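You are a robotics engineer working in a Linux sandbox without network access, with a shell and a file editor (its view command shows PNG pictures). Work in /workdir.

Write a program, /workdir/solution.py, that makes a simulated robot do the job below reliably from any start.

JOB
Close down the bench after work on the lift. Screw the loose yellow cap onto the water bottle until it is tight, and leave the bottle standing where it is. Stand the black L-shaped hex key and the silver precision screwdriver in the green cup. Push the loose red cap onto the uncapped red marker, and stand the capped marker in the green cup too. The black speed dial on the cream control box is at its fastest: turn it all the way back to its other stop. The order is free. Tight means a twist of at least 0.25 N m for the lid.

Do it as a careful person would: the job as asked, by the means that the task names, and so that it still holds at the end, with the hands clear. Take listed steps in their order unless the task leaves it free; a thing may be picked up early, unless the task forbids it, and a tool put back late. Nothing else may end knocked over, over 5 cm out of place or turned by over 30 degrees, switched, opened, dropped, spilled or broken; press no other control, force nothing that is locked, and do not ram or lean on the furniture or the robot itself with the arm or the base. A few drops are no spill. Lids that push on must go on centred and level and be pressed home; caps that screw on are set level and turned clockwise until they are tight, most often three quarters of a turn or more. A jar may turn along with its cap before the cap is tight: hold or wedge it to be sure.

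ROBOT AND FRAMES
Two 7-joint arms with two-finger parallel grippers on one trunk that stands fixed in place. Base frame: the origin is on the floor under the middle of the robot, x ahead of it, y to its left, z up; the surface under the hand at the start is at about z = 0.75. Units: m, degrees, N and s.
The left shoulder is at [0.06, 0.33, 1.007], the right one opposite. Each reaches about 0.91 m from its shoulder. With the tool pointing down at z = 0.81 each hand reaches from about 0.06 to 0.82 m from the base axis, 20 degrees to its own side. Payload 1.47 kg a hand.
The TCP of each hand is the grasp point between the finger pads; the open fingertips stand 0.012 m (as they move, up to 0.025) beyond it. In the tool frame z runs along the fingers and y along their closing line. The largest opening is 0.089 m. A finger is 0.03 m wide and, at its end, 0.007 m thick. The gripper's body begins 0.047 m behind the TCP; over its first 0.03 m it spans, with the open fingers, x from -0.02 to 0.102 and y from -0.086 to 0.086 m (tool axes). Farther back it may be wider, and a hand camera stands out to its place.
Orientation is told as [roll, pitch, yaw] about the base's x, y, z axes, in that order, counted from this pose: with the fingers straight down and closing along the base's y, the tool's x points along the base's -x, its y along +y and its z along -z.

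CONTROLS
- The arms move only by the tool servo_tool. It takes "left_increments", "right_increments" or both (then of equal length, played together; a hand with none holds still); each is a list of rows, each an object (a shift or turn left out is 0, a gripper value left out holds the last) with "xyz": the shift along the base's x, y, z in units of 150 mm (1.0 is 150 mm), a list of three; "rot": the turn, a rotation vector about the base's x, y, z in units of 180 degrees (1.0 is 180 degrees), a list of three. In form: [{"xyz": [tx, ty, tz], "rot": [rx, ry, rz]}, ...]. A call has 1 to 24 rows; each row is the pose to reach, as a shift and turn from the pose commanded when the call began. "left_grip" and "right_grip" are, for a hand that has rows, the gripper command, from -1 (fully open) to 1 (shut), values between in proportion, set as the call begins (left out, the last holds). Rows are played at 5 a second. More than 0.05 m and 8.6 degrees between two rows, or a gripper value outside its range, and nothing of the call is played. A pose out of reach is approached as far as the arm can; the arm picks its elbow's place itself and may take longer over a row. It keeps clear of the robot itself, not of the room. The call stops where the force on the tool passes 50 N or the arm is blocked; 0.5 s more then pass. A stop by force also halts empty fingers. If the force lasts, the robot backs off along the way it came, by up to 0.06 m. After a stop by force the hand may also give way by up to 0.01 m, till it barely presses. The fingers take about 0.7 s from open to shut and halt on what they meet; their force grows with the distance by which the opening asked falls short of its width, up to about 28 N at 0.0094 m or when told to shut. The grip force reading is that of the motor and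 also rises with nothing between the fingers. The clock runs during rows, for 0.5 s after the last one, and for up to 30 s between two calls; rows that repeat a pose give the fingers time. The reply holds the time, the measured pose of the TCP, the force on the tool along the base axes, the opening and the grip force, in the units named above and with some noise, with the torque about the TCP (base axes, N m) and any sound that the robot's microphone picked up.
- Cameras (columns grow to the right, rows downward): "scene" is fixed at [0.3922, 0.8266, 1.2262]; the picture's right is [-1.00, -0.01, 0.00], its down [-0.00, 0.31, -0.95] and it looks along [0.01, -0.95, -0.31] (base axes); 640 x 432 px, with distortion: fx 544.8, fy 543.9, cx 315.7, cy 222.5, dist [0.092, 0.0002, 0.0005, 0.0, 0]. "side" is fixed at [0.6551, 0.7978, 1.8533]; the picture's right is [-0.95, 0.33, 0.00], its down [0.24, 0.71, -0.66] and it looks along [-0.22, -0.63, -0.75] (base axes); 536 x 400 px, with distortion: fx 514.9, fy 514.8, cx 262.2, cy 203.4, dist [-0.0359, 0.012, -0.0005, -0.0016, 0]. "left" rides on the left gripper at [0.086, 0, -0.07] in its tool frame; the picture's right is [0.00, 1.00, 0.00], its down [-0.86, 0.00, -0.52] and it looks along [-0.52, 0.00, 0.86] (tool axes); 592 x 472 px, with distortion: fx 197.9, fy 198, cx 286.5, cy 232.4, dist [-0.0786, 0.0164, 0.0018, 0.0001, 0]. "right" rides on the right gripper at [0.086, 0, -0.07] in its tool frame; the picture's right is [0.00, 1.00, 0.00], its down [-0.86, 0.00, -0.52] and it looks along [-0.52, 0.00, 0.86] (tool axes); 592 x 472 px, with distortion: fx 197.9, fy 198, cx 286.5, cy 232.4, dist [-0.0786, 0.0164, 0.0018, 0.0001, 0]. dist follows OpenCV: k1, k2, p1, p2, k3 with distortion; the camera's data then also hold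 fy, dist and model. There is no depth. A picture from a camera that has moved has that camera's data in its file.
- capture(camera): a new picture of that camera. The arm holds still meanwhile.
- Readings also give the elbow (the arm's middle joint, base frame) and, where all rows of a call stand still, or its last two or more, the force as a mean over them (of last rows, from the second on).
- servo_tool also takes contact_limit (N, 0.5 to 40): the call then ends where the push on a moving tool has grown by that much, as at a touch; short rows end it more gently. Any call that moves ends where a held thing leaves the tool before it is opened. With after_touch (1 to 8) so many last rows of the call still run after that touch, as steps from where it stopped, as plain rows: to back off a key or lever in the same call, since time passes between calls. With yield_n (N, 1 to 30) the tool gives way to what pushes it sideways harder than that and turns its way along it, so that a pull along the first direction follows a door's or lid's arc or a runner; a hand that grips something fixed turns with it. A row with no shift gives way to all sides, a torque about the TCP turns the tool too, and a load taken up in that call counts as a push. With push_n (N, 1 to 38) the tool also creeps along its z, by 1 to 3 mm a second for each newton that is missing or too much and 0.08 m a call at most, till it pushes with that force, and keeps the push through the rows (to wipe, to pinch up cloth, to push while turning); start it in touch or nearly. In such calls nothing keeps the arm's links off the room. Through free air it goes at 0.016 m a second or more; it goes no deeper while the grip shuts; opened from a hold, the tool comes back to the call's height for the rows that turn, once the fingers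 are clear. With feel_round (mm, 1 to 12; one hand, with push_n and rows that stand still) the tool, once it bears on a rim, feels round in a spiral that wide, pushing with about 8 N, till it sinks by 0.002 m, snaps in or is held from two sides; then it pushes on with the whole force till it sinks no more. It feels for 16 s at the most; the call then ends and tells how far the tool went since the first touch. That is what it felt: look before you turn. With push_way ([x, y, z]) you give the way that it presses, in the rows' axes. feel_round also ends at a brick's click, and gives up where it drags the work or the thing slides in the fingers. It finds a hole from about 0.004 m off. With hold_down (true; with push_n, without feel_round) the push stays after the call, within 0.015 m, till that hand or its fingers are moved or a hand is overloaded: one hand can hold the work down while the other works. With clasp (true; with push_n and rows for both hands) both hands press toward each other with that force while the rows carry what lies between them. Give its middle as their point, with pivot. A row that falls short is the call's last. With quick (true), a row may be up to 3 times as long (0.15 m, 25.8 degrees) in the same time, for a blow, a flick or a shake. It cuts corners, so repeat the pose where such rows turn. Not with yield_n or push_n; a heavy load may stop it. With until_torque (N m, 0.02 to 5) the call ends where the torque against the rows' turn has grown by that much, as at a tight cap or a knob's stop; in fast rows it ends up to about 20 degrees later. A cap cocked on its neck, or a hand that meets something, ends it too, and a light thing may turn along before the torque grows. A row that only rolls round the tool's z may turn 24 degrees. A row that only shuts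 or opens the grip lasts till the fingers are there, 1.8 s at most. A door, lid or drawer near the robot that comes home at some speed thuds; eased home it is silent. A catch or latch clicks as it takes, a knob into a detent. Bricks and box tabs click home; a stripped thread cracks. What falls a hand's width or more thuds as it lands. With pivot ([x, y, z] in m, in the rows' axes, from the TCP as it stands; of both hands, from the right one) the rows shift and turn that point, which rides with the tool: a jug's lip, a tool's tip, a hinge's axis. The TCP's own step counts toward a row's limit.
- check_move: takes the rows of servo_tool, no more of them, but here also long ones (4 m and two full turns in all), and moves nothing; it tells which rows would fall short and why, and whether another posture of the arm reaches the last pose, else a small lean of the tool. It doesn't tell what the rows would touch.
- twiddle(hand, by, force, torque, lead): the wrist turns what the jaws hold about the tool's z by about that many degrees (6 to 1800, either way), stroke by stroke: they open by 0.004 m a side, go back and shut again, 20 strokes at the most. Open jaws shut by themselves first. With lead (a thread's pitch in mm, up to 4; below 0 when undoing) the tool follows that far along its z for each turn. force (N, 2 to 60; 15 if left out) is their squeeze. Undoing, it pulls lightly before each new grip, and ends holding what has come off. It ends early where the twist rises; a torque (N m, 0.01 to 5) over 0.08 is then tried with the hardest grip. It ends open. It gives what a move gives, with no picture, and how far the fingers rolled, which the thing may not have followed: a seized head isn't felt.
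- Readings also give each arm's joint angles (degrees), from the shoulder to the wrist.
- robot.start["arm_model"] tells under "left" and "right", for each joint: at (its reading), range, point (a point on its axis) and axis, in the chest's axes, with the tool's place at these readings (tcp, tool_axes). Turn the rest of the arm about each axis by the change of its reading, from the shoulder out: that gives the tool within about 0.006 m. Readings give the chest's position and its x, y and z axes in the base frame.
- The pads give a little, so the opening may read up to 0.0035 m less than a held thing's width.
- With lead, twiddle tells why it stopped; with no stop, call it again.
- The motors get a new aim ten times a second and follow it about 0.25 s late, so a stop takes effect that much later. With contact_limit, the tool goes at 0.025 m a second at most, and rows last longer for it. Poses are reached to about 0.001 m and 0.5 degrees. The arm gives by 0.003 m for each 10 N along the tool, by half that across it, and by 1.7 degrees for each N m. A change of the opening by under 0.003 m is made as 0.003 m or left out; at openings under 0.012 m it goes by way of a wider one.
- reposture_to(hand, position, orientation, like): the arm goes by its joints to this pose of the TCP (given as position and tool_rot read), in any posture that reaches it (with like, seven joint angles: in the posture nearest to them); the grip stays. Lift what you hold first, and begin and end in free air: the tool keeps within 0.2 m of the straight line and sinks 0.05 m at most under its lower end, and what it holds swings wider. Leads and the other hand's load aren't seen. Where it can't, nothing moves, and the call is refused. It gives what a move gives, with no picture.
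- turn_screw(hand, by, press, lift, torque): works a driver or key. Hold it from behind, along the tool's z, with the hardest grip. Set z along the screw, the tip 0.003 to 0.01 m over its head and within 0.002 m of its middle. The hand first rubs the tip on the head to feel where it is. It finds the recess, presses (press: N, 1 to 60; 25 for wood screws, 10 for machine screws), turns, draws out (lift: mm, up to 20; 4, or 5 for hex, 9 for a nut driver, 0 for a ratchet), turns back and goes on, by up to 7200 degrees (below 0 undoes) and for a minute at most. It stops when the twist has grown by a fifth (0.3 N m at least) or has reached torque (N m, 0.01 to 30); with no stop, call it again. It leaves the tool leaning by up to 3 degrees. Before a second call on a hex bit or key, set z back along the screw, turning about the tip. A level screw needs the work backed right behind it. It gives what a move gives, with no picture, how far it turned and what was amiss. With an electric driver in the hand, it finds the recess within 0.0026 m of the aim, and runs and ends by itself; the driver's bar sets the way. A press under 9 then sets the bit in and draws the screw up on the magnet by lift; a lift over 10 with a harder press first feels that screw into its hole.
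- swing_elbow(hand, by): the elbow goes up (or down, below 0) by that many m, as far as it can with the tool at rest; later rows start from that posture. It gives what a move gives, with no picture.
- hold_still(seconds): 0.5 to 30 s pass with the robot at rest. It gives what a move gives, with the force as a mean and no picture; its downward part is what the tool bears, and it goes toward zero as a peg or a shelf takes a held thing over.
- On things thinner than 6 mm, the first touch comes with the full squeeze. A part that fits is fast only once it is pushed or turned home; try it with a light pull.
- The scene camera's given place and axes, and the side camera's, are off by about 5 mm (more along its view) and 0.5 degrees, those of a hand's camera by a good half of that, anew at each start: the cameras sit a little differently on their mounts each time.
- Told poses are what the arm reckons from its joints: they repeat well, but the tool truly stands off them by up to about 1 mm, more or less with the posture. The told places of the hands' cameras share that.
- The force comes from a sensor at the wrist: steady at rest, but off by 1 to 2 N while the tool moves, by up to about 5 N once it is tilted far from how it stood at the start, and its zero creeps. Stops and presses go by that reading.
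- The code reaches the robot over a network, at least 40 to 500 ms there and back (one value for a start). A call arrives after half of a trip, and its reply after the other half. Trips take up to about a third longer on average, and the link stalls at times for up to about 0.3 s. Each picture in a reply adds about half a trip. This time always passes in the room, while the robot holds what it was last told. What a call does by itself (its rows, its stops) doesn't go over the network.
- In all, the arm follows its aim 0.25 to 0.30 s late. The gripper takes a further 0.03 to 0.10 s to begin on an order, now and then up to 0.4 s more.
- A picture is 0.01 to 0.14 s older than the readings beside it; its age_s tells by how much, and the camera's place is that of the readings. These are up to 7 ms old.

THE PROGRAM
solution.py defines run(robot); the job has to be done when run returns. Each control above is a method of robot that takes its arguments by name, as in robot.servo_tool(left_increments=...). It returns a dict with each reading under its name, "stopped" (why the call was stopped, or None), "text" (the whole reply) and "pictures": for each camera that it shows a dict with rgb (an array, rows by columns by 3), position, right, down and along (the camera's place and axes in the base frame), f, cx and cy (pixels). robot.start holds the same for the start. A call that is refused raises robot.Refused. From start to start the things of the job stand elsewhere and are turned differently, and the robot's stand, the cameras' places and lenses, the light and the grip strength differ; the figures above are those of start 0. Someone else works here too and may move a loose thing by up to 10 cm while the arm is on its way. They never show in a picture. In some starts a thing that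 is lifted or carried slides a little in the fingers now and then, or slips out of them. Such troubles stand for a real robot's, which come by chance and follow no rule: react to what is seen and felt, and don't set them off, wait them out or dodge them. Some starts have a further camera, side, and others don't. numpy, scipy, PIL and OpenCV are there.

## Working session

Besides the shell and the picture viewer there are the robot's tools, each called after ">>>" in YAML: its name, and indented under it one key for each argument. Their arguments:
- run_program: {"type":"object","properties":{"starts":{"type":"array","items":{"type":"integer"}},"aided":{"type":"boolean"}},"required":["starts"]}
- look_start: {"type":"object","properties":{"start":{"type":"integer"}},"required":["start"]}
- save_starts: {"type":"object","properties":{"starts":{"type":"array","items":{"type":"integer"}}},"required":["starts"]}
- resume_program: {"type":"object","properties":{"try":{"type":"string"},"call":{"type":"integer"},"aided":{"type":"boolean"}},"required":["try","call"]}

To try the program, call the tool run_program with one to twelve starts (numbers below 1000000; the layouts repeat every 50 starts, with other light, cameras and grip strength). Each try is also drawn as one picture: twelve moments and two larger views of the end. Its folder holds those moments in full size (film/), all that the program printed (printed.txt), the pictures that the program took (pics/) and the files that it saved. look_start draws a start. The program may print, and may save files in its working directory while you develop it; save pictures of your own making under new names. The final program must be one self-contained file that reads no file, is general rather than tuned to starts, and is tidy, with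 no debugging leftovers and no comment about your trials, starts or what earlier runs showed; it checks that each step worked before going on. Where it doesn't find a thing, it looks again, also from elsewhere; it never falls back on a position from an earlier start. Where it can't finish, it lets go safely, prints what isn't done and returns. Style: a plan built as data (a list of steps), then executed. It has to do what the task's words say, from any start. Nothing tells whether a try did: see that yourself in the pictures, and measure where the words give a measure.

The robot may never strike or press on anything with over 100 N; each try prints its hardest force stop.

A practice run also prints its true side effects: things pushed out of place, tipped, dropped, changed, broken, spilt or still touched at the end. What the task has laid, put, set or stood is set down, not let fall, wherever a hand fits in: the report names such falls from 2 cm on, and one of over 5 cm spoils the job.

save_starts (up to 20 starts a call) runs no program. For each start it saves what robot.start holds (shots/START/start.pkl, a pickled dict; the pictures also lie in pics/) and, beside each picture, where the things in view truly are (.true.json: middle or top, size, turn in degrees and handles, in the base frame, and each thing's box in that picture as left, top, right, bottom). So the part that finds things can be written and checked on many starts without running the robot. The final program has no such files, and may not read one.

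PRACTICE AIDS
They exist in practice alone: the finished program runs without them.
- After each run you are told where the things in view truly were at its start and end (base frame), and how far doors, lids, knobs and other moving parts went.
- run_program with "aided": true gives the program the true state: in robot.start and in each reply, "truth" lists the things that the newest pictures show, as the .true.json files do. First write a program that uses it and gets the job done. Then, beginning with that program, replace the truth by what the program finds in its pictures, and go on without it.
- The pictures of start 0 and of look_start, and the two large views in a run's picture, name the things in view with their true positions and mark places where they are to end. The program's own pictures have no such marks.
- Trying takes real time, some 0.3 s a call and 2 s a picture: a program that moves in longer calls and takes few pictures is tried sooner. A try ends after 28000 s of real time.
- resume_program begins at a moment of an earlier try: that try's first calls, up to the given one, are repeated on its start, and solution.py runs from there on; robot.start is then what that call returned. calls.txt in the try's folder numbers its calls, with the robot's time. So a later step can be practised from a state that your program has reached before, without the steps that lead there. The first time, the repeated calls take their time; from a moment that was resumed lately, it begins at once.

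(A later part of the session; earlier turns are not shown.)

>>> run_program:
  starts: [22,23,24,25,26,27,28,29]
  aided: true

```text
start 22: the program ran to its end; ended at 690 s after 350 calls; force stops 0; side effects: none; picture: runs/029_start22/film.png
truly, at the start (base frame, m): water bottle middle [0.557, 0.175, 0.856], turned 83.0 degrees; hex key middle [0.375, 0.351, 0.752], turned 106.0 degrees; plastic cup middle [0.393, -0.06, 0.8], turned -70.0 degrees; permanent marker middle [0.449, 0.05, 0.759], turned -90.0 degrees; precision screwdriver middle [0.561, -0.292, 0.759], turned 26.0 degrees; speed dial middle [0.742, 0.047, 0.804], turned to 70.0 degrees (shut 0.0, open 70.0); marker cap middle [0.37, 0.211, 0.773], turned -90.0 degrees; usb stick middle [0.614, -0.067, 0.754], turned -20.0 degrees
truly, at the end (base frame, m): water bottle middle [0.557, 0.175, 0.856], turned 82.0 degrees; hex key middle [0.376, -0.061, 0.801], turned -13.0 degrees; plastic cup middle [0.393, -0.06, 0.8], turned -70.0 degrees; permanent marker middle [0.373, -0.057, 0.818], turned -77.0 degrees; precision screwdriver middle [0.399, -0.077, 0.834], turned -91.0 degrees; speed dial middle [0.741, 0.048, 0.804], turned to 0.0 degrees (shut 0.0, open 70.0); network plug tab middle [0.434, -0.609, 0.77], turned to -0.0 degrees (shut 0.0, open 14.0); network plug middle [0.434, -0.608, 0.762], turned -174.0 degrees; ctrl key middle [0.43, -0.651, 0.774], slid to -0.0 (shut 0.0, open 0.002); fn key middle [0.432, -0.672, 0.774], slid to -0.0 (shut 0.0, open 0.002); shift key middle [0.449, -0.658, 0.774], slid to -0.0 (shut 0.0, open 0.002); caps key middle [0.467, -0.651, 0.774], slid to -0.0 (shut 0.0, open 0.002); super key middle [0.434, -0.69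, 0.774], slid to -0.0 (shut 0.0, open 0.002); tab key middle [0.485, -0.647, 0.774], slid to -0.0 (shut 0.0, open 0.002); z key middle [0.453, -0.688, 0.774], slid to -0.0 (shut 0.0, open 0.002); a key middle [0.47, -0.677, 0.774], slid to -0.0 (shut 0.0, open 0.002)
truly, parts that move: speed dial turns from 0 (shut) to 70 (open) degrees: 70 at the start, -0 to 70 on the way, 0 at the end; power switch turns from 0 (shut) to 20 (open) degrees: 20 at the start, 20 to 20 on the way, 20 at the end; down button slides from 0 (shut) to 3 (open) mm: -0 at the start, -0 to -0 on the way, -0 at the end; backtick key slides from 0 (shut) to 2 (open) mm: -0 at the start, -0 to -0 on the way, -0 at the end; ctrl key slides from 0 (shut) to 2 (open) mm: -0 at the start, -0 to -0 on the way, -0 at the end; tab key slides from 0 (shut) to 2 (open) mm: -0 at the start, -0 to -0 on the way, -0 at the end; caps key slides from 0 (shut) to 2 (open) mm: -0 at the start, -0 to -0 on the way, -0 at the end; probe button slides from 0 (shut) to 3 (open) mm: -0 at the start, -0 to -0 on the way, -0 at the end
screw the lid onto the bottle: the lid slipped from the fingers
stand the hex key in the cup: the key slipped from the fingers
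done: screw the lid onto the bottle
done: turn the speed dial to slow
done: stand the hex key in the cup
done: stand the screwdriver in the cup
done: push the cap onto the marker
done: stand the marker in the cup

start 23: the program ran to its end; ended at 852 s after 487 calls; force stops 0; side effects: hex key on the floor; picture: runs/029_start23/film.png
truly, at the start (base frame, m): water bottle middle [0.534, -0.057, 0.856], turned -26.0 degrees; hex key middle [0.417, 0.141, 0.752], turned 137.0 degrees; plastic cup middle [0.539, 0.222, 0.8], turned -167.0 degrees; permanent marker middle [0.499, 0.05, 0.759], turned -90.0 degrees; precision screwdriver middle [0.628, -0.282, 0.759], turned -30.0 degrees; speed dial middle [0.792, 0.047, 0.804], turned to 70.0 degrees (shut 0.0, open 70.0); marker cap middle [0.42, 0.211, 0.773], turned -90.0 degrees
truly, at the end (base frame, m): water bottle middle [0.534, -0.057, 0.856], turned -27.0 degrees; hex key middle [0.834, -0.218, 0.002], turned 7.0 degrees; plastic cup middle [0.54, 0.221, 0.8], turned -167.0 degrees; permanent marker middle [0.552, 0.21, 0.813], turned -4.0 degrees; precision screwdriver middle [0.628, -0.282, 0.759], turned -30.0 degrees; speed dial middle [0.792, 0.047, 0.804], turned to 0.0 degrees (shut 0.0, open 70.0); network plug tab middle [0.484, -0.609, 0.77], turned to -0.0 degrees (shut 0.0, open 14.0); network plug middle [0.484, -0.608, 0.762], turned -174.0 degrees; ctrl key middle [0.48, -0.651, 0.774], slid to -0.0 (shut 0.0, open 0.002); fn key middle [0.482, -0.672, 0.774], slid to -0.0 (shut 0.0, open 0.002); shift key middle [0.499, -0.658, 0.774], slid to -0.0 (shut 0.0, open 0.002); super key middle [0.484, -0.69, 0.774], slid to -0.0 (shut 0.0, open 0.002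); caps key middle [0.517, -0.651, 0.774], slid to -0.0 (shut 0.0, open 0.002); z key middle [0.502, -0.688, 0.774], slid to -0.0 (shut 0.0, open 0.002); alt key middle [0.486, -0.709, 0.774], slid to -0.0 (shut 0.0, open 0.002); tab key middle [0.535, -0.647, 0.774], slid to -0.0 (shut 0.0, open 0.002)
truly, parts that move: speed dial turns from 0 (shut) to 70 (open) degrees: 70 at the start, -0 to 70 on the way, 0 at the end; down button slides from 0 (shut) to 3 (open) mm: -0 at the start, -0 to -0 on the way, -0 at the end; power switch turns from 0 (shut) to 20 (open) degrees: 20 at the start, 20 to 20 on the way, 20 at the end; probe button slides from 0 (shut) to 3 (open) mm: -0 at the start, -0 to -0 on the way, -0 at the end; up button slides from 0 (shut) to 3 (open) mm: -0 at the start, -0 to -0 on the way, -0 at the end; cycle button slides from 0 (shut) to 3 (open) mm: -0 at the start, -0 to -0 on the way, -0 at the end; emergency stop slides from 0 (shut) to 7 (open) mm: 0 at the start, 0 to 0 on the way, 0 at the end; ctrl key slides from 0 (shut) to 2 (open) mm: -0 at the start, -0 to -0 on the way, -0 at the end
stand the hex key in the cup: the key is not to be seen
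stand the hex key in the cup: the key is not to be seen
stand the hex key in the cup: the key is not to be seen
stand the hex key in the cup: the key is not to be seen
stand the screwdriver in the cup: found no way to pick up the screwdriver
stand the screwdriver in the cup: found no way to pick up the screwdriver
stand the screwdriver in the cup: found no way to pick up the screwdriver
stand the screwdriver in the cup: found no way to pick up the screwdriver
stand the screwdriver in the cup: found no way to pick up the screwdriver
stand the screwdriver in the cup: found no way to pick up the screwdriver
stand the screwdriver in the cup: found no way to pick up the screwdriver
stand the screwdriver in the cup: found no way to pick up the screwdriver
done: screw the lid onto the bottle
done: turn the speed dial to slow
done: stand the hex key in the cup
NOT done: stand the screwdriver in the cup
done: push the cap onto the marker
done: stand the marker in the cup

start 24: the program ran to its end; ended at 543 s after 291 calls; force stops 0; side effects: none; picture: runs/029_start24/film.png
truly, at the start (base frame, m): water bottle middle [0.352, -0.143, 0.856], turned -31.0 degrees; hex key middle [0.434, 0.435, 0.752], turned 39.0 degrees; plastic cup middle [0.524, 0.25, 0.8], turned 132.0 degrees; permanent marker middle [0.449, 0.05, 0.759], turned -90.0 degrees; precision screwdriver middle [0.312, -0.297, 0.759], turned -90.0 degrees; speed dial middle [0.742, 0.047, 0.804], turned to 70.0 degrees (shut 0.0, open 70.0); marker cap middle [0.37, 0.211, 0.773], turned -90.0 degrees; short test block middle [0.65, 0.25, 0.787], turned -93.0 degrees; middle test block middle [0.73, 0.265, 0.795], turned -88.0 degrees
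truly, at the end (base frame, m): water bottle middle [0.352, -0.143, 0.856], turned -31.0 degrees; hex key middle [0.536, 0.259, 0.8], turned -115.0 degrees; plastic cup middle [0.524, 0.25, 0.8], turned 132.0 degrees; permanent marker middle [0.511, 0.244, 0.813], turned -70.0 degrees; precision screwdriver middle [0.312, -0.297, 0.759], turned -90.0 degrees; speed dial middle [0.741, 0.048, 0.804], turned to -0.0 degrees (shut 0.0, open 70.0); network plug tab middle [0.434, -0.609, 0.77], turned to -0.0 degrees (shut 0.0, open 14.0); network plug middle [0.434, -0.608, 0.762], turned -174.0 degrees; ctrl key middle [0.43, -0.651, 0.774], slid to -0.0 (shut 0.0, open 0.002); fn key middle [0.432, -0.672, 0.774], slid to -0.0 (shut 0.0, open 0.002); shift key middle [0.449, -0.658, 0.774], slid to -0.0 (shut 0.0, open 0.002); caps key middle [0.467, -0.651, 0.774], slid to -0.0 (shut 0.0, open 0.002); super key middle [0.434, -0.69, 0.774], slid to -0.0 (shut 0.0, open 0.002); tab key middle [0.485, -0.647, 0.774], slid to -0.0 (shut 0.0, open 0.002); z key middle [0.452, -0.688, 0.774], slid to -0.0 (shut 0.0, open 0.002); a key middle [0.47, -0.677, 0.774], slid to -0.0 (shut 0.0, open 0.002)
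truly, parts that move: speed dial turns from 0 (shut) to 70 (open) degrees: 70 at the start, -0 to 70 on the way, -0 at the end; power switch turns from 0 (shut) to 20 (open) degrees: 20 at the start, 20 to 20 on the way, 20 at the end; down button slides from 0 (shut) to 3 (open) mm: -0 at the start, -0 to -0 on the way, -0 at the end; network plug tab turns from 0 (shut) to 14 (open) degrees: -0 at the start, -0 to -0 on the way, -0 at the end; backtick key slides from 0 (shut) to 2 (open) mm: -0 at the start, -0 to -0 on the way, -0 at the end; caps key slides from 0 (shut) to 2 (open) mm: -0 at the start, -0 to -0 on the way, -0 at the end; probe button slides from 0 (shut) to 3 (open) mm: -0 at the start, -0 to -0 on the way, -0 at the end; up button slides from 0 (shut) to 3 (open) mm: -0 at the start, -0 to -0 on the way, -0 at the end
screw the lid onto the bottle: the lid slipped from the fingers
screw the lid onto the bottle: found no way to pick up the lid
screw the lid onto the bottle: found no way to pick up the lid
screw the lid onto the bottle: found no way to pick up the lid
stand the hex key in the cup: the key slipped from the fingers
stand the screwdriver in the cup: found no way to pick up the screwdriver
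stand the screwdriver in the cup: found no way to pick up the screwdriver
stand the screwdriver in the cup: found no way to pick up the screwdriver
stand the screwdriver in the cup: found no way to pick up the screwdriver
stand the screwdriver in the cup: found no way to pick up the screwdriver
stand the screwdriver in the cup: found no way to pick up the screwdriver
stand the screwdriver in the cup: found no way to pick up the screwdriver
stand the screwdriver in the cup: found no way to pick up the screwdriver
done: screw the lid onto the bottle
done: turn the speed dial to slow
done: stand the hex key in the cup
NOT done: stand the screwdriver in the cup
done: push the cap onto the marker
done: stand the marker in the cup

start 25: the program ran to its end; ended at 577 s after 281 calls; force stops 0; side effects: none; picture: runs/029_start25/film.png
truly, at the start (base frame, m): water bottle middle [0.465, 0.033, 0.856], turned -28.0 degrees; hex key middle [0.497, 0.409, 0.752], turned 152.0 degrees; plastic cup middle [0.596, 0.185, 0.8], turned -147.0 degrees; permanent marker middle [0.499, 0.1, 0.759], turned -90.0 degrees; precision screwdriver middle [0.523, -0.253, 0.759], turned 174.0 degrees; speed dial middle [0.792, 0.097, 0.804], turned to 70.0 degrees (shut 0.0, open 70.0); marker cap middle [0.42, 0.261, 0.773], turned -90.0 degrees; short test block middle [0.7, 0.3, 0.787], turned -93.0 degrees
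truly, at the end (base frame, m): water bottle middle [0.465, 0.033, 0.856], turned -29.0 degrees; hex key middle [0.59, 0.195, 0.799], turned -26.0 degrees; plastic cup middle [0.598, 0.183, 0.8], turned -147.0 degrees; permanent marker middle [0.61, 0.171, 0.813], turned -17.0 degrees; precision screwdriver middle [0.59, 0.195, 0.837], turned 93.0 degrees; speed dial middle [0.791, 0.097, 0.804], turned to -0.0 degrees (shut 0.0, open 70.0); network plug tab middle [0.484, -0.559, 0.77], turned to -0.0 degrees (shut 0.0, open 14.0); ctrl key middle [0.48, -0.601, 0.774], slid to -0.0 (shut 0.0, open 0.002); network plug middle [0.484, -0.558, 0.762], turned -174.0 degrees; fn key middle [0.482, -0.622, 0.774], slid to -0.0 (shut 0.0, open 0.002); shift key middle [0.499, -0.608, 0.774], slid to -0.0 (shut 0.0, open 0.002); super key middle [0.484, -0.64, 0.774], slid to -0.0 (shut 0.0, open 0.002); caps key middle [0.517, -0.601, 0.774], slid to -0.0 (shut 0.0, open 0.002); alt key middle [0.486, -0.659, 0.774], slid to -0.0 (shut 0.0, open 0.002); z key middle [0.502, -0.638, 0.774], slid to -0.0 (shut 0.0, open 0.002); a key middle [0.52, -0.627, 0.774], slid to -0.0 (shut 0.0, open 0.002)
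truly, parts that move: speed dial turns from 0 (shut) to 70 (open) degrees: 70 at the start, -0 to 70 on the way, -0 at the end; ctrl key slides from 0 (shut) to 2 (open) mm: -0 at the start, -0 to -0 on the way, -0 at the end; caps key slides from 0 (shut) to 2 (open) mm: -0 at the start, -0 to -0 on the way, -0 at the end; shift key slides from 0 (shut) to 2 (open) mm: -0 at the start, -0 to -0 on the way, -0 at the end; tab key slides from 0 (shut) to 2 (open) mm: -0 at the start, -0 to -0 on the way, -0 at the end; backtick key slides from 0 (shut) to 2 (open) mm: -0 at the start, -0 to -0 on the way, -0 at the end; esc key slides from 0 (shut) to 2 (open) mm: -0 at the start, -0 to -0 on the way, -0 at the end; fn key slides from 0 (shut) to 2 (open) mm: -0 at the start, -0 to -0 on the way, -0 at the end
stand the hex key in the cup: the key slipped from the fingers
stand the screwdriver in the cup: the screwdriver slipped from the fingers
done: screw the lid onto the bottle
done: turn the speed dial to slow
done: stand the hex key in the cup
done: stand the screwdriver in the cup
done: push the cap onto the marker
done: stand the marker in the cup

start 26: the program ran to its end; ended at 511 s after 255 calls; force stops 0; side effects: none; picture: runs/029_start26/film.png
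truly, at the start (base frame, m): water bottle middle [0.412, -0.042, 0.856], turned 97.0 degrees; hex key middle [0.528, 0.25, 0.752], turned -168.0 degrees; plastic cup middle [0.429, 0.119, 0.8], turned 99.0 degrees; permanent marker middle [0.449, 0.05, 0.759], turned -90.0 degrees; precision screwdriver middle [0.462, -0.248, 0.759], turned 59.0 degrees; speed dial middle [0.742, 0.047, 0.804], turned to 70.0 degrees (shut 0.0, open 70.0); marker cap middle [0.37, 0.211, 0.773], turned -90.0 degrees; short test block middle [0.65, 0.25, 0.787], turned -93.0 degrees
truly, at the end (base frame, m): water bottle middle [0.412, -0.042, 0.856], turned 96.0 degrees; hex key middle [0.433, 0.125, 0.802], turned -104.0 degrees; plastic cup middle [0.43, 0.118, 0.8], turned 99.0 degrees; permanent marker middle [0.443, 0.121, 0.813], turned -66.0 degrees; precision screwdriver middle [0.416, 0.12, 0.837], turned 168.0 degrees; speed dial middle [0.743, 0.046, 0.804], turned to -0.0 degrees (shut 0.0, open 70.0); network plug tab middle [0.434, -0.609, 0.77], turned to -0.0 degrees (shut 0.0, open 14.0); network plug middle [0.434, -0.608, 0.762], turned -174.0 degrees; ctrl key middle [0.43, -0.651, 0.774], slid to -0.0 (shut 0.0, open 0.002); fn key middle [0.432, -0.672, 0.774], slid to -0.0 (shut 0.0, open 0.002); shift key middle [0.449, -0.658, 0.774], slid to -0.0 (shut 0.0, open 0.002); caps key middle [0.467, -0.651, 0.774], slid to -0.0 (shut 0.0, open 0.002); super key middle [0.434, -0.69, 0.774], slid to -0.0 (shut 0.0, open 0.002); tab key middle [0.485, -0.647, 0.774], slid to -0.0 (shut 0.0, open 0.002); z key middle [0.452, -0.688, 0.774], slid to -0.0 (shut 0.0, open 0.002); a key middle [0.47, -0.677, 0.774], slid to -0.0 (shut 0.0, open 0.002)
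truly, parts that move: speed dial turns from 0 (shut) to 70 (open) degrees: 70 at the start, -0 to 70 on the way, -0 at the end; power switch turns from 0 (shut) to 20 (open) degrees: 20 at the start, 20 to 20 on the way, 20 at the end; down button slides from 0 (shut) to 3 (open) mm: -0 at the start, -0 to -0 on the way, -0 at the end; backtick key slides from 0 (shut) to 2 (open) mm: -0 at the start, -0 to -0 on the way, -0 at the end; ctrl key slides from 0 (shut) to 2 (open) mm: -0 at the start, -0 to -0 on the way, -0 at the end; probe button slides from 0 (shut) to 3 (open) mm: -0 at the start, -0 to -0 on the way, -0 at the end; up button slides from 0 (shut) to 3 (open) mm: -0 at the start, -0 to -0 on the way, -0 at the end; cycle button slides from 0 (shut) to 3 (open) mm: -0 at the start, -0 to -0 on the way, -0 at the end
push the cap onto the marker: the marker slipped from the fingers
done: screw the lid onto the bottle
done: turn the speed dial to slow
done: stand the hex key in the cup
done: stand the screwdriver in the cup
done: push the cap onto the marker
done: stand the marker in the cup

start 27: the program ran to its end; ended at 426 s after 199 calls; force stops 0; side effects: none; picture: runs/029_start27/film.png
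truly, at the start (base frame, m): water bottle middle [0.327, -0.205, 0.856], turned -137.0 degrees; hex key middle [0.437, -0.024, 0.752], turned 98.0 degrees; plastic cup middle [0.41, 0.146, 0.8], turned -8.0 degrees; permanent marker middle [0.399, 0.05, 0.759], turned -90.0 degrees; precision screwdriver middle [0.501, -0.278, 0.759], turned -35.0 degrees; speed dial middle [0.692, 0.047, 0.804], turned to 70.0 degrees (shut 0.0, open 70.0); marker cap middle [0.32, 0.211, 0.773], turned -90.0 degrees; lid middle [0.6, -0.15, 0.756], turned -90.0 degrees; usb stick middle [0.564, -0.067, 0.754], turned -20.0 degrees
truly, at the end (base frame, m): water bottle middle [0.326, -0.205, 0.856], turned -136.0 degrees; hex key middle [0.409, 0.13, 0.799], turned 115.0 degrees; plastic cup middle [0.41, 0.146, 0.8], turned -8.0 degrees; permanent marker middle [0.409, 0.132, 0.813], turned 33.0 degrees; precision screwdriver middle [0.402, 0.155, 0.837], turned 122.0 degrees; speed dial middle [0.692, 0.047, 0.804], turned to -0.0 degrees (shut 0.0, open 70.0); network plug tab middle [0.384, -0.609, 0.77], turned to -0.0 degrees (shut 0.0, open 14.0); network plug middle [0.384, -0.608, 0.762], turned -174.0 degrees; lid middle [0.326, -0.205, 0.96], turned -67.0 degrees; ctrl key middle [0.38, -0.651, 0.774], slid to -0.0 (shut 0.0, open 0.002); shift key middle [0.399, -0.658, 0.774], slid to -0.0 (shut 0.0, open 0.002); fn key middle [0.382, -0.672, 0.774], slid to -0.0 (shut 0.0, open 0.002); caps key middle [0.417, -0.651, 0.774], slid to -0.0 (shut 0.0, open 0.002); tab key middle [0.435, -0.647, 0.774], slid to -0.0 (shut 0.0, open 0.002); super key middle [0.384, -0.69, 0.774], slid to -0.0 (shut 0.0, open 0.002); backtick key middle [0.453, -0.64, 0.774], slid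 to -0.0 (shut 0.0, open 0.002)
truly, parts that move: speed dial turns from 0 (shut) to 70 (open) degrees: 70 at the start, -0 to 70 on the way, -0 at the end; power switch turns from 0 (shut) to 20 (open) degrees: 20 at the start, 20 to 20 on the way, 20 at the end; down button slides from 0 (shut) to 3 (open) mm: -0 at the start, -0 to -0 on the way, -0 at the end; probe button slides from 0 (shut) to 3 (open) mm: -0 at the start, -0 to -0 on the way, -0 at the end; up button slides from 0 (shut) to 3 (open) mm: -0 at the start, -0 to -0 on the way, -0 at the end; cycle button slides from 0 (shut) to 3 (open) mm: -0 at the start, -0 to -0 on the way, -0 at the end; emergency stop slides from 0 (shut) to 7 (open) mm: 0 at the start, 0 to 0 on the way, 0 at the end; backtick key slides from 0 (shut) to 2 (open) mm: -0 at the start, -0 to -0 on the way, -0 at the end
done: screw the lid onto the bottle
done: turn the speed dial to slow
done: stand the hex key in the cup
done: stand the screwdriver in the cup
done: push the cap onto the marker
done: stand the marker in the cup

start 28: the program ran to its end; ended at 732 s after 351 calls; force stops 0; side effects: none; picture: runs/029_start28/film.png
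truly, at the start (base frame, m): water bottle middle [0.613, 0.044, 0.856], turned -100.0 degrees; hex key middle [0.449, 0.337, 0.752], turned 150.0 degrees; plastic cup middle [0.609, 0.231, 0.8], turned 169.0 degrees; permanent marker middle [0.499, 0.0, 0.759], turned -90.0 degrees; precision screwdriver middle [0.492, -0.296, 0.759], turned 75.0 degrees; speed dial middle [0.792, -0.003, 0.804], turned to 70.0 degrees (shut 0.0, open 70.0); marker cap middle [0.42, 0.161, 0.773], turned -90.0 degrees
truly, at the end (base frame, m): water bottle middle [0.613, 0.044, 0.856], turned -100.0 degrees; hex key middle [0.593, 0.222, 0.8], turned 50.0 degrees; plastic cup middle [0.609, 0.23, 0.8], turned 169.0 degrees; permanent marker middle [0.615, 0.214, 0.813], turned -81.0 degrees; precision screwdriver middle [0.616, 0.251, 0.839], turned 50.0 degrees; speed dial middle [0.792, -0.003, 0.804], turned to 0.0 degrees (shut 0.0, open 70.0); network plug tab middle [0.484, -0.659, 0.77], turned to -0.0 degrees (shut 0.0, open 14.0); network plug middle [0.484, -0.658, 0.762], turned -174.0 degrees; ctrl key middle [0.48, -0.701, 0.774], slid to -0.0 (shut 0.0, open 0.002); shift key middle [0.499, -0.708, 0.774], slid to -0.0 (shut 0.0, open 0.002); caps key middle [0.517, -0.701, 0.774], slid to -0.0 (shut 0.0, open 0.002); tab key middle [0.535, -0.697, 0.774], slid to -0.0 (shut 0.0, open 0.002); backtick key middle [0.553, -0.69, 0.774], slid to -0.0 (shut 0.0, open 0.002)
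truly, parts that move: speed dial turns from 0 (shut) to 70 (open) degrees: 70 at the start, -0 to 70 on the way, 0 at the end; power switch turns from 0 (shut) to 20 (open) degrees: 20 at the start, 20 to 20 on the way, 20 at the end; down button slides from 0 (shut) to 3 (open) mm: -0 at the start, -0 to -0 on the way, -0 at the end; probe button slides from 0 (shut) to 3 (open) mm: -0 at the start, -0 to -0 on the way, -0 at the end; up button slides from 0 (shut) to 3 (open) mm: -0 at the start, -0 to -0 on the way, -0 at the end; cycle button slides from 0 (shut) to 3 (open) mm: -0 at the start, -0 to -0 on the way, -0 at the end; emergency stop slides from 0 (shut) to 7 (open) mm: 0 at the start, 0 to 0 on the way, 0 at the end; shift key slides from 0 (shut) to 2 (open) mm: -0 at the start, -0 to -0 on the way, -0 at the end
screw the lid onto the bottle: the lid slipped from the fingers
stand the marker in the cup: the capped marker is not in the cup
done: screw the lid onto the bottle
done: turn the speed dial to slow
done: stand the hex key in the cup
done: stand the screwdriver in the cup
done: push the cap onto the marker
done: stand the marker in the cup

start 29: the program ran to its end; ended at 392 s after 198 calls; force stops 0; side effects: none; picture: runs/029_start29/film.png
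truly, at the start (base frame, m): water bottle middle [0.37, -0.096, 0.856], turned -163.0 degrees; hex key middle [0.435, 0.171, 0.752], turned 68.0 degrees; plastic cup middle [0.525, -0.08, 0.8], turned 17.0 degrees; permanent marker middle [0.449, 0.05, 0.759], turned -90.0 degrees; precision screwdriver middle [0.393, -0.276, 0.759], turned -178.0 degrees; speed dial middle [0.742, 0.047, 0.804], turned to 70.0 degrees (shut 0.0, open 70.0); marker cap middle [0.37, 0.211, 0.773], turned -90.0 degrees; short test block middle [0.65, 0.25, 0.787], turned -93.0 degrees
truly, at the end (base frame, m): water bottle middle [0.37, -0.096, 0.856], turned -164.0 degrees; hex key middle [0.506, -0.079, 0.8], turned 1.0 degrees; plastic cup middle [0.523, -0.083, 0.8], turned 15.0 degrees; permanent marker middle [0.502, -0.079, 0.818], turned 99.0 degrees; precision screwdriver middle [0.537, -0.067, 0.837], turned 67.0 degrees; speed dial middle [0.741, 0.048, 0.804], turned to -0.0 degrees (shut 0.0, open 70.0); network plug tab middle [0.434, -0.609, 0.77], turned to -0.0 degrees (shut 0.0, open 14.0); network plug middle [0.434, -0.608, 0.762], turned -174.0 degrees; ctrl key middle [0.43, -0.651, 0.774], slid to -0.0 (shut 0.0, open 0.002); fn key middle [0.432, -0.672, 0.774], slid to -0.0 (shut 0.0, open 0.002); shift key middle [0.449, -0.658, 0.774], slid to -0.0 (shut 0.0, open 0.002); caps key middle [0.467, -0.651, 0.774], slid to -0.0 (shut 0.0, open 0.002); super key middle [0.434, -0.69, 0.774], slid to -0.0 (shut 0.0, open 0.002); tab key middle [0.485, -0.647, 0.774], slid to -0.0 (shut 0.0, open 0.002); z key middle [0.452, -0.688, 0.774], slid to -0.0 (shut 0.0, open 0.002); a key middle [0.47, -0.677, 0.774], slid to -0.0 (shut 0.0, open 0.002)
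truly, parts that move: speed dial turns from 0 (shut) to 70 (open) degrees: 70 at the start, -0 to 70 on the way, -0 at the end; power switch turns from 0 (shut) to 20 (open) degrees: 20 at the start, 20 to 20 on the way, 20 at the end; down button slides from 0 (shut) to 3 (open) mm: -0 at the start, -0 to -0 on the way, -0 at the end; backtick key slides from 0 (shut) to 2 (open) mm: -0 at the start, -0 to -0 on the way, -0 at the end; ctrl key slides from 0 (shut) to 2 (open) mm: -0 at the start, -0 to -0 on the way, -0 at the end; tab key slides from 0 (shut) to 2 (open) mm: -0 at the start, -0 to -0 on the way, -0 at the end; caps key slides from 0 (shut) to 2 (open) mm: -0 at the start, -0 to -0 on the way, -0 at the end; probe button slides from 0 (shut) to 3 (open) mm: -0 at the start, -0 to -0 on the way, -0 at the end
done: screw the lid onto the bottle
done: turn the speed dial to slow
done: stand the hex key in the cup
done: stand the screwdriver in the cup
done: push the cap onto the marker
done: stand the marker in the cup
```

```bash
cd /workdir && cat dev/L dev/S && dev/S 029_start23 029_start24 | cut -c1-220 | head -120
```

```text
#!/bin/bash
# dev/L rundir [from-pattern] [n]
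grep -v "clutter\|  found\|\. check\|repost . None" runs/$1/log.txt | sed 's/stopped in row \([0-9]*\) ([a-z]* hand): /ST\1 /; s/None  \[\]$//; s/\.0\([],]\)/\1/g; s/, /,/g; s/'"'"'//g; s/contact_limit/cl/; s/   */  /g' | cut -c1-${W:-150} | awk -v p="${2:-.}" '$0~p{f=1} f' | head -${3:-70}
#!/bin/bash
# dev/S run... : only the noteworthy lines
for r in "$@"; do echo "== $r"; grep -h "TROUBLE\|LEANT\|CRASH\|turned \|sits False\|set_down\|lift_lid\|REFUSED\|None (true\|thud\|END\|lid on neck\|NO ROUTE\|dial \|left the\|slide" runs/$r/log.txt | sed 's/\.0\([],]\)/\1/g; s/, /,/g; s/   */ /g' | cut -c1-${W:-110}; done
== 029_start23
 49 96 sits False [-0.1,-0.1,213.8] tilt 0.3
 56 104 lid on neck at [533,-58,963] err [0.7,0.9,0.4] tilt 0/1
 69 129 turned True 266 twist 0.42
 79 148 dial True -35.0
 87 161 dial True 34.0
104 192 slide right
108 197 . r 1 rows {'right_grip': 0.51} -> [318.9,122,773.4] op 22.1 F [-0.4,-0.3,-0.1] M [0.02,-0.05,0.04] No
110 199 refit key None (true [0.834,-0.218,0.002])
146 258 found key None (true [0.834,-0.218,0.002])
146 258 TROUBLE the key is not to be seen
182 317 found key None (true [0.834,-0.218,0.002])
227 392 found key None (true [0.834,-0.218,0.002])
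227 392 TROUBLE the key is not to be seen
263 452 found key None (true [0.834,-0.218,0.002])
305 526 found key None (true [0.834,-0.218,0.002])
305 526 TROUBLE the key is not to be seen
341 588 found key None (true [0.834,-0.218,0.002])
385 660 found key None (true [0.834,-0.218,0.002])
385 660 TROUBLE the key is not to be seen
385 660 TROUBLE found no way to pick up the screwdriver
385 660 TROUBLE found no way to pick up the screwdriver
385 660 TROUBLE found no way to pick up the screwdriver
385 660 TROUBLE found no way to pick up the screwdriver
479 833 found key None (true [0.834,-0.218,0.002])
485 846 TROUBLE found no way to pick up the screwdriver
485 846 TROUBLE found no way to pick up the screwdriver
485 846 TROUBLE found no way to pick up the screwdriver
485 846 TROUBLE found no way to pick up the screwdriver
487 852 END wall 879 cpu 130
== 029_start24
 29 68 TROUBLE the lid slipped from the fingers
 46 98 TROUBLE found no way to pick up the lid
 54 116 TROUBLE found no way to pick up the lid
 61 128 TROUBLE found no way to pick up the lid
 66 140 dial True -36.0
 74 153 dial True 34.0
 90 189 TROUBLE the key slipped from the fingers
 95 195 NO ROUTE right 1
131 268 TROUBLE found no way to pick up the screwdriver
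131 268 TROUBLE found no way to pick up the screwdriver
131 268 TROUBLE found no way to pick up the screwdriver
131 268 TROUBLE found no way to pick up the screwdriver
213 417 set_down right
256 486 sits False [0.4,0,213.1] tilt 0.5
263 495 lid on neck at [352,-143,963] err [-0.2,-0.4,0.2] tilt 0/0
278 522 turned True 266 twist 0.40
282 527 TROUBLE found no way to pick up the screwdriver
282 527 TROUBLE found no way to pick up the screwdriver
282 527 TROUBLE found no way to pick up the screwdriver
282 527 TROUBLE found no way to pick up the screwdriver
291 543 END wall 589 cpu 61
```

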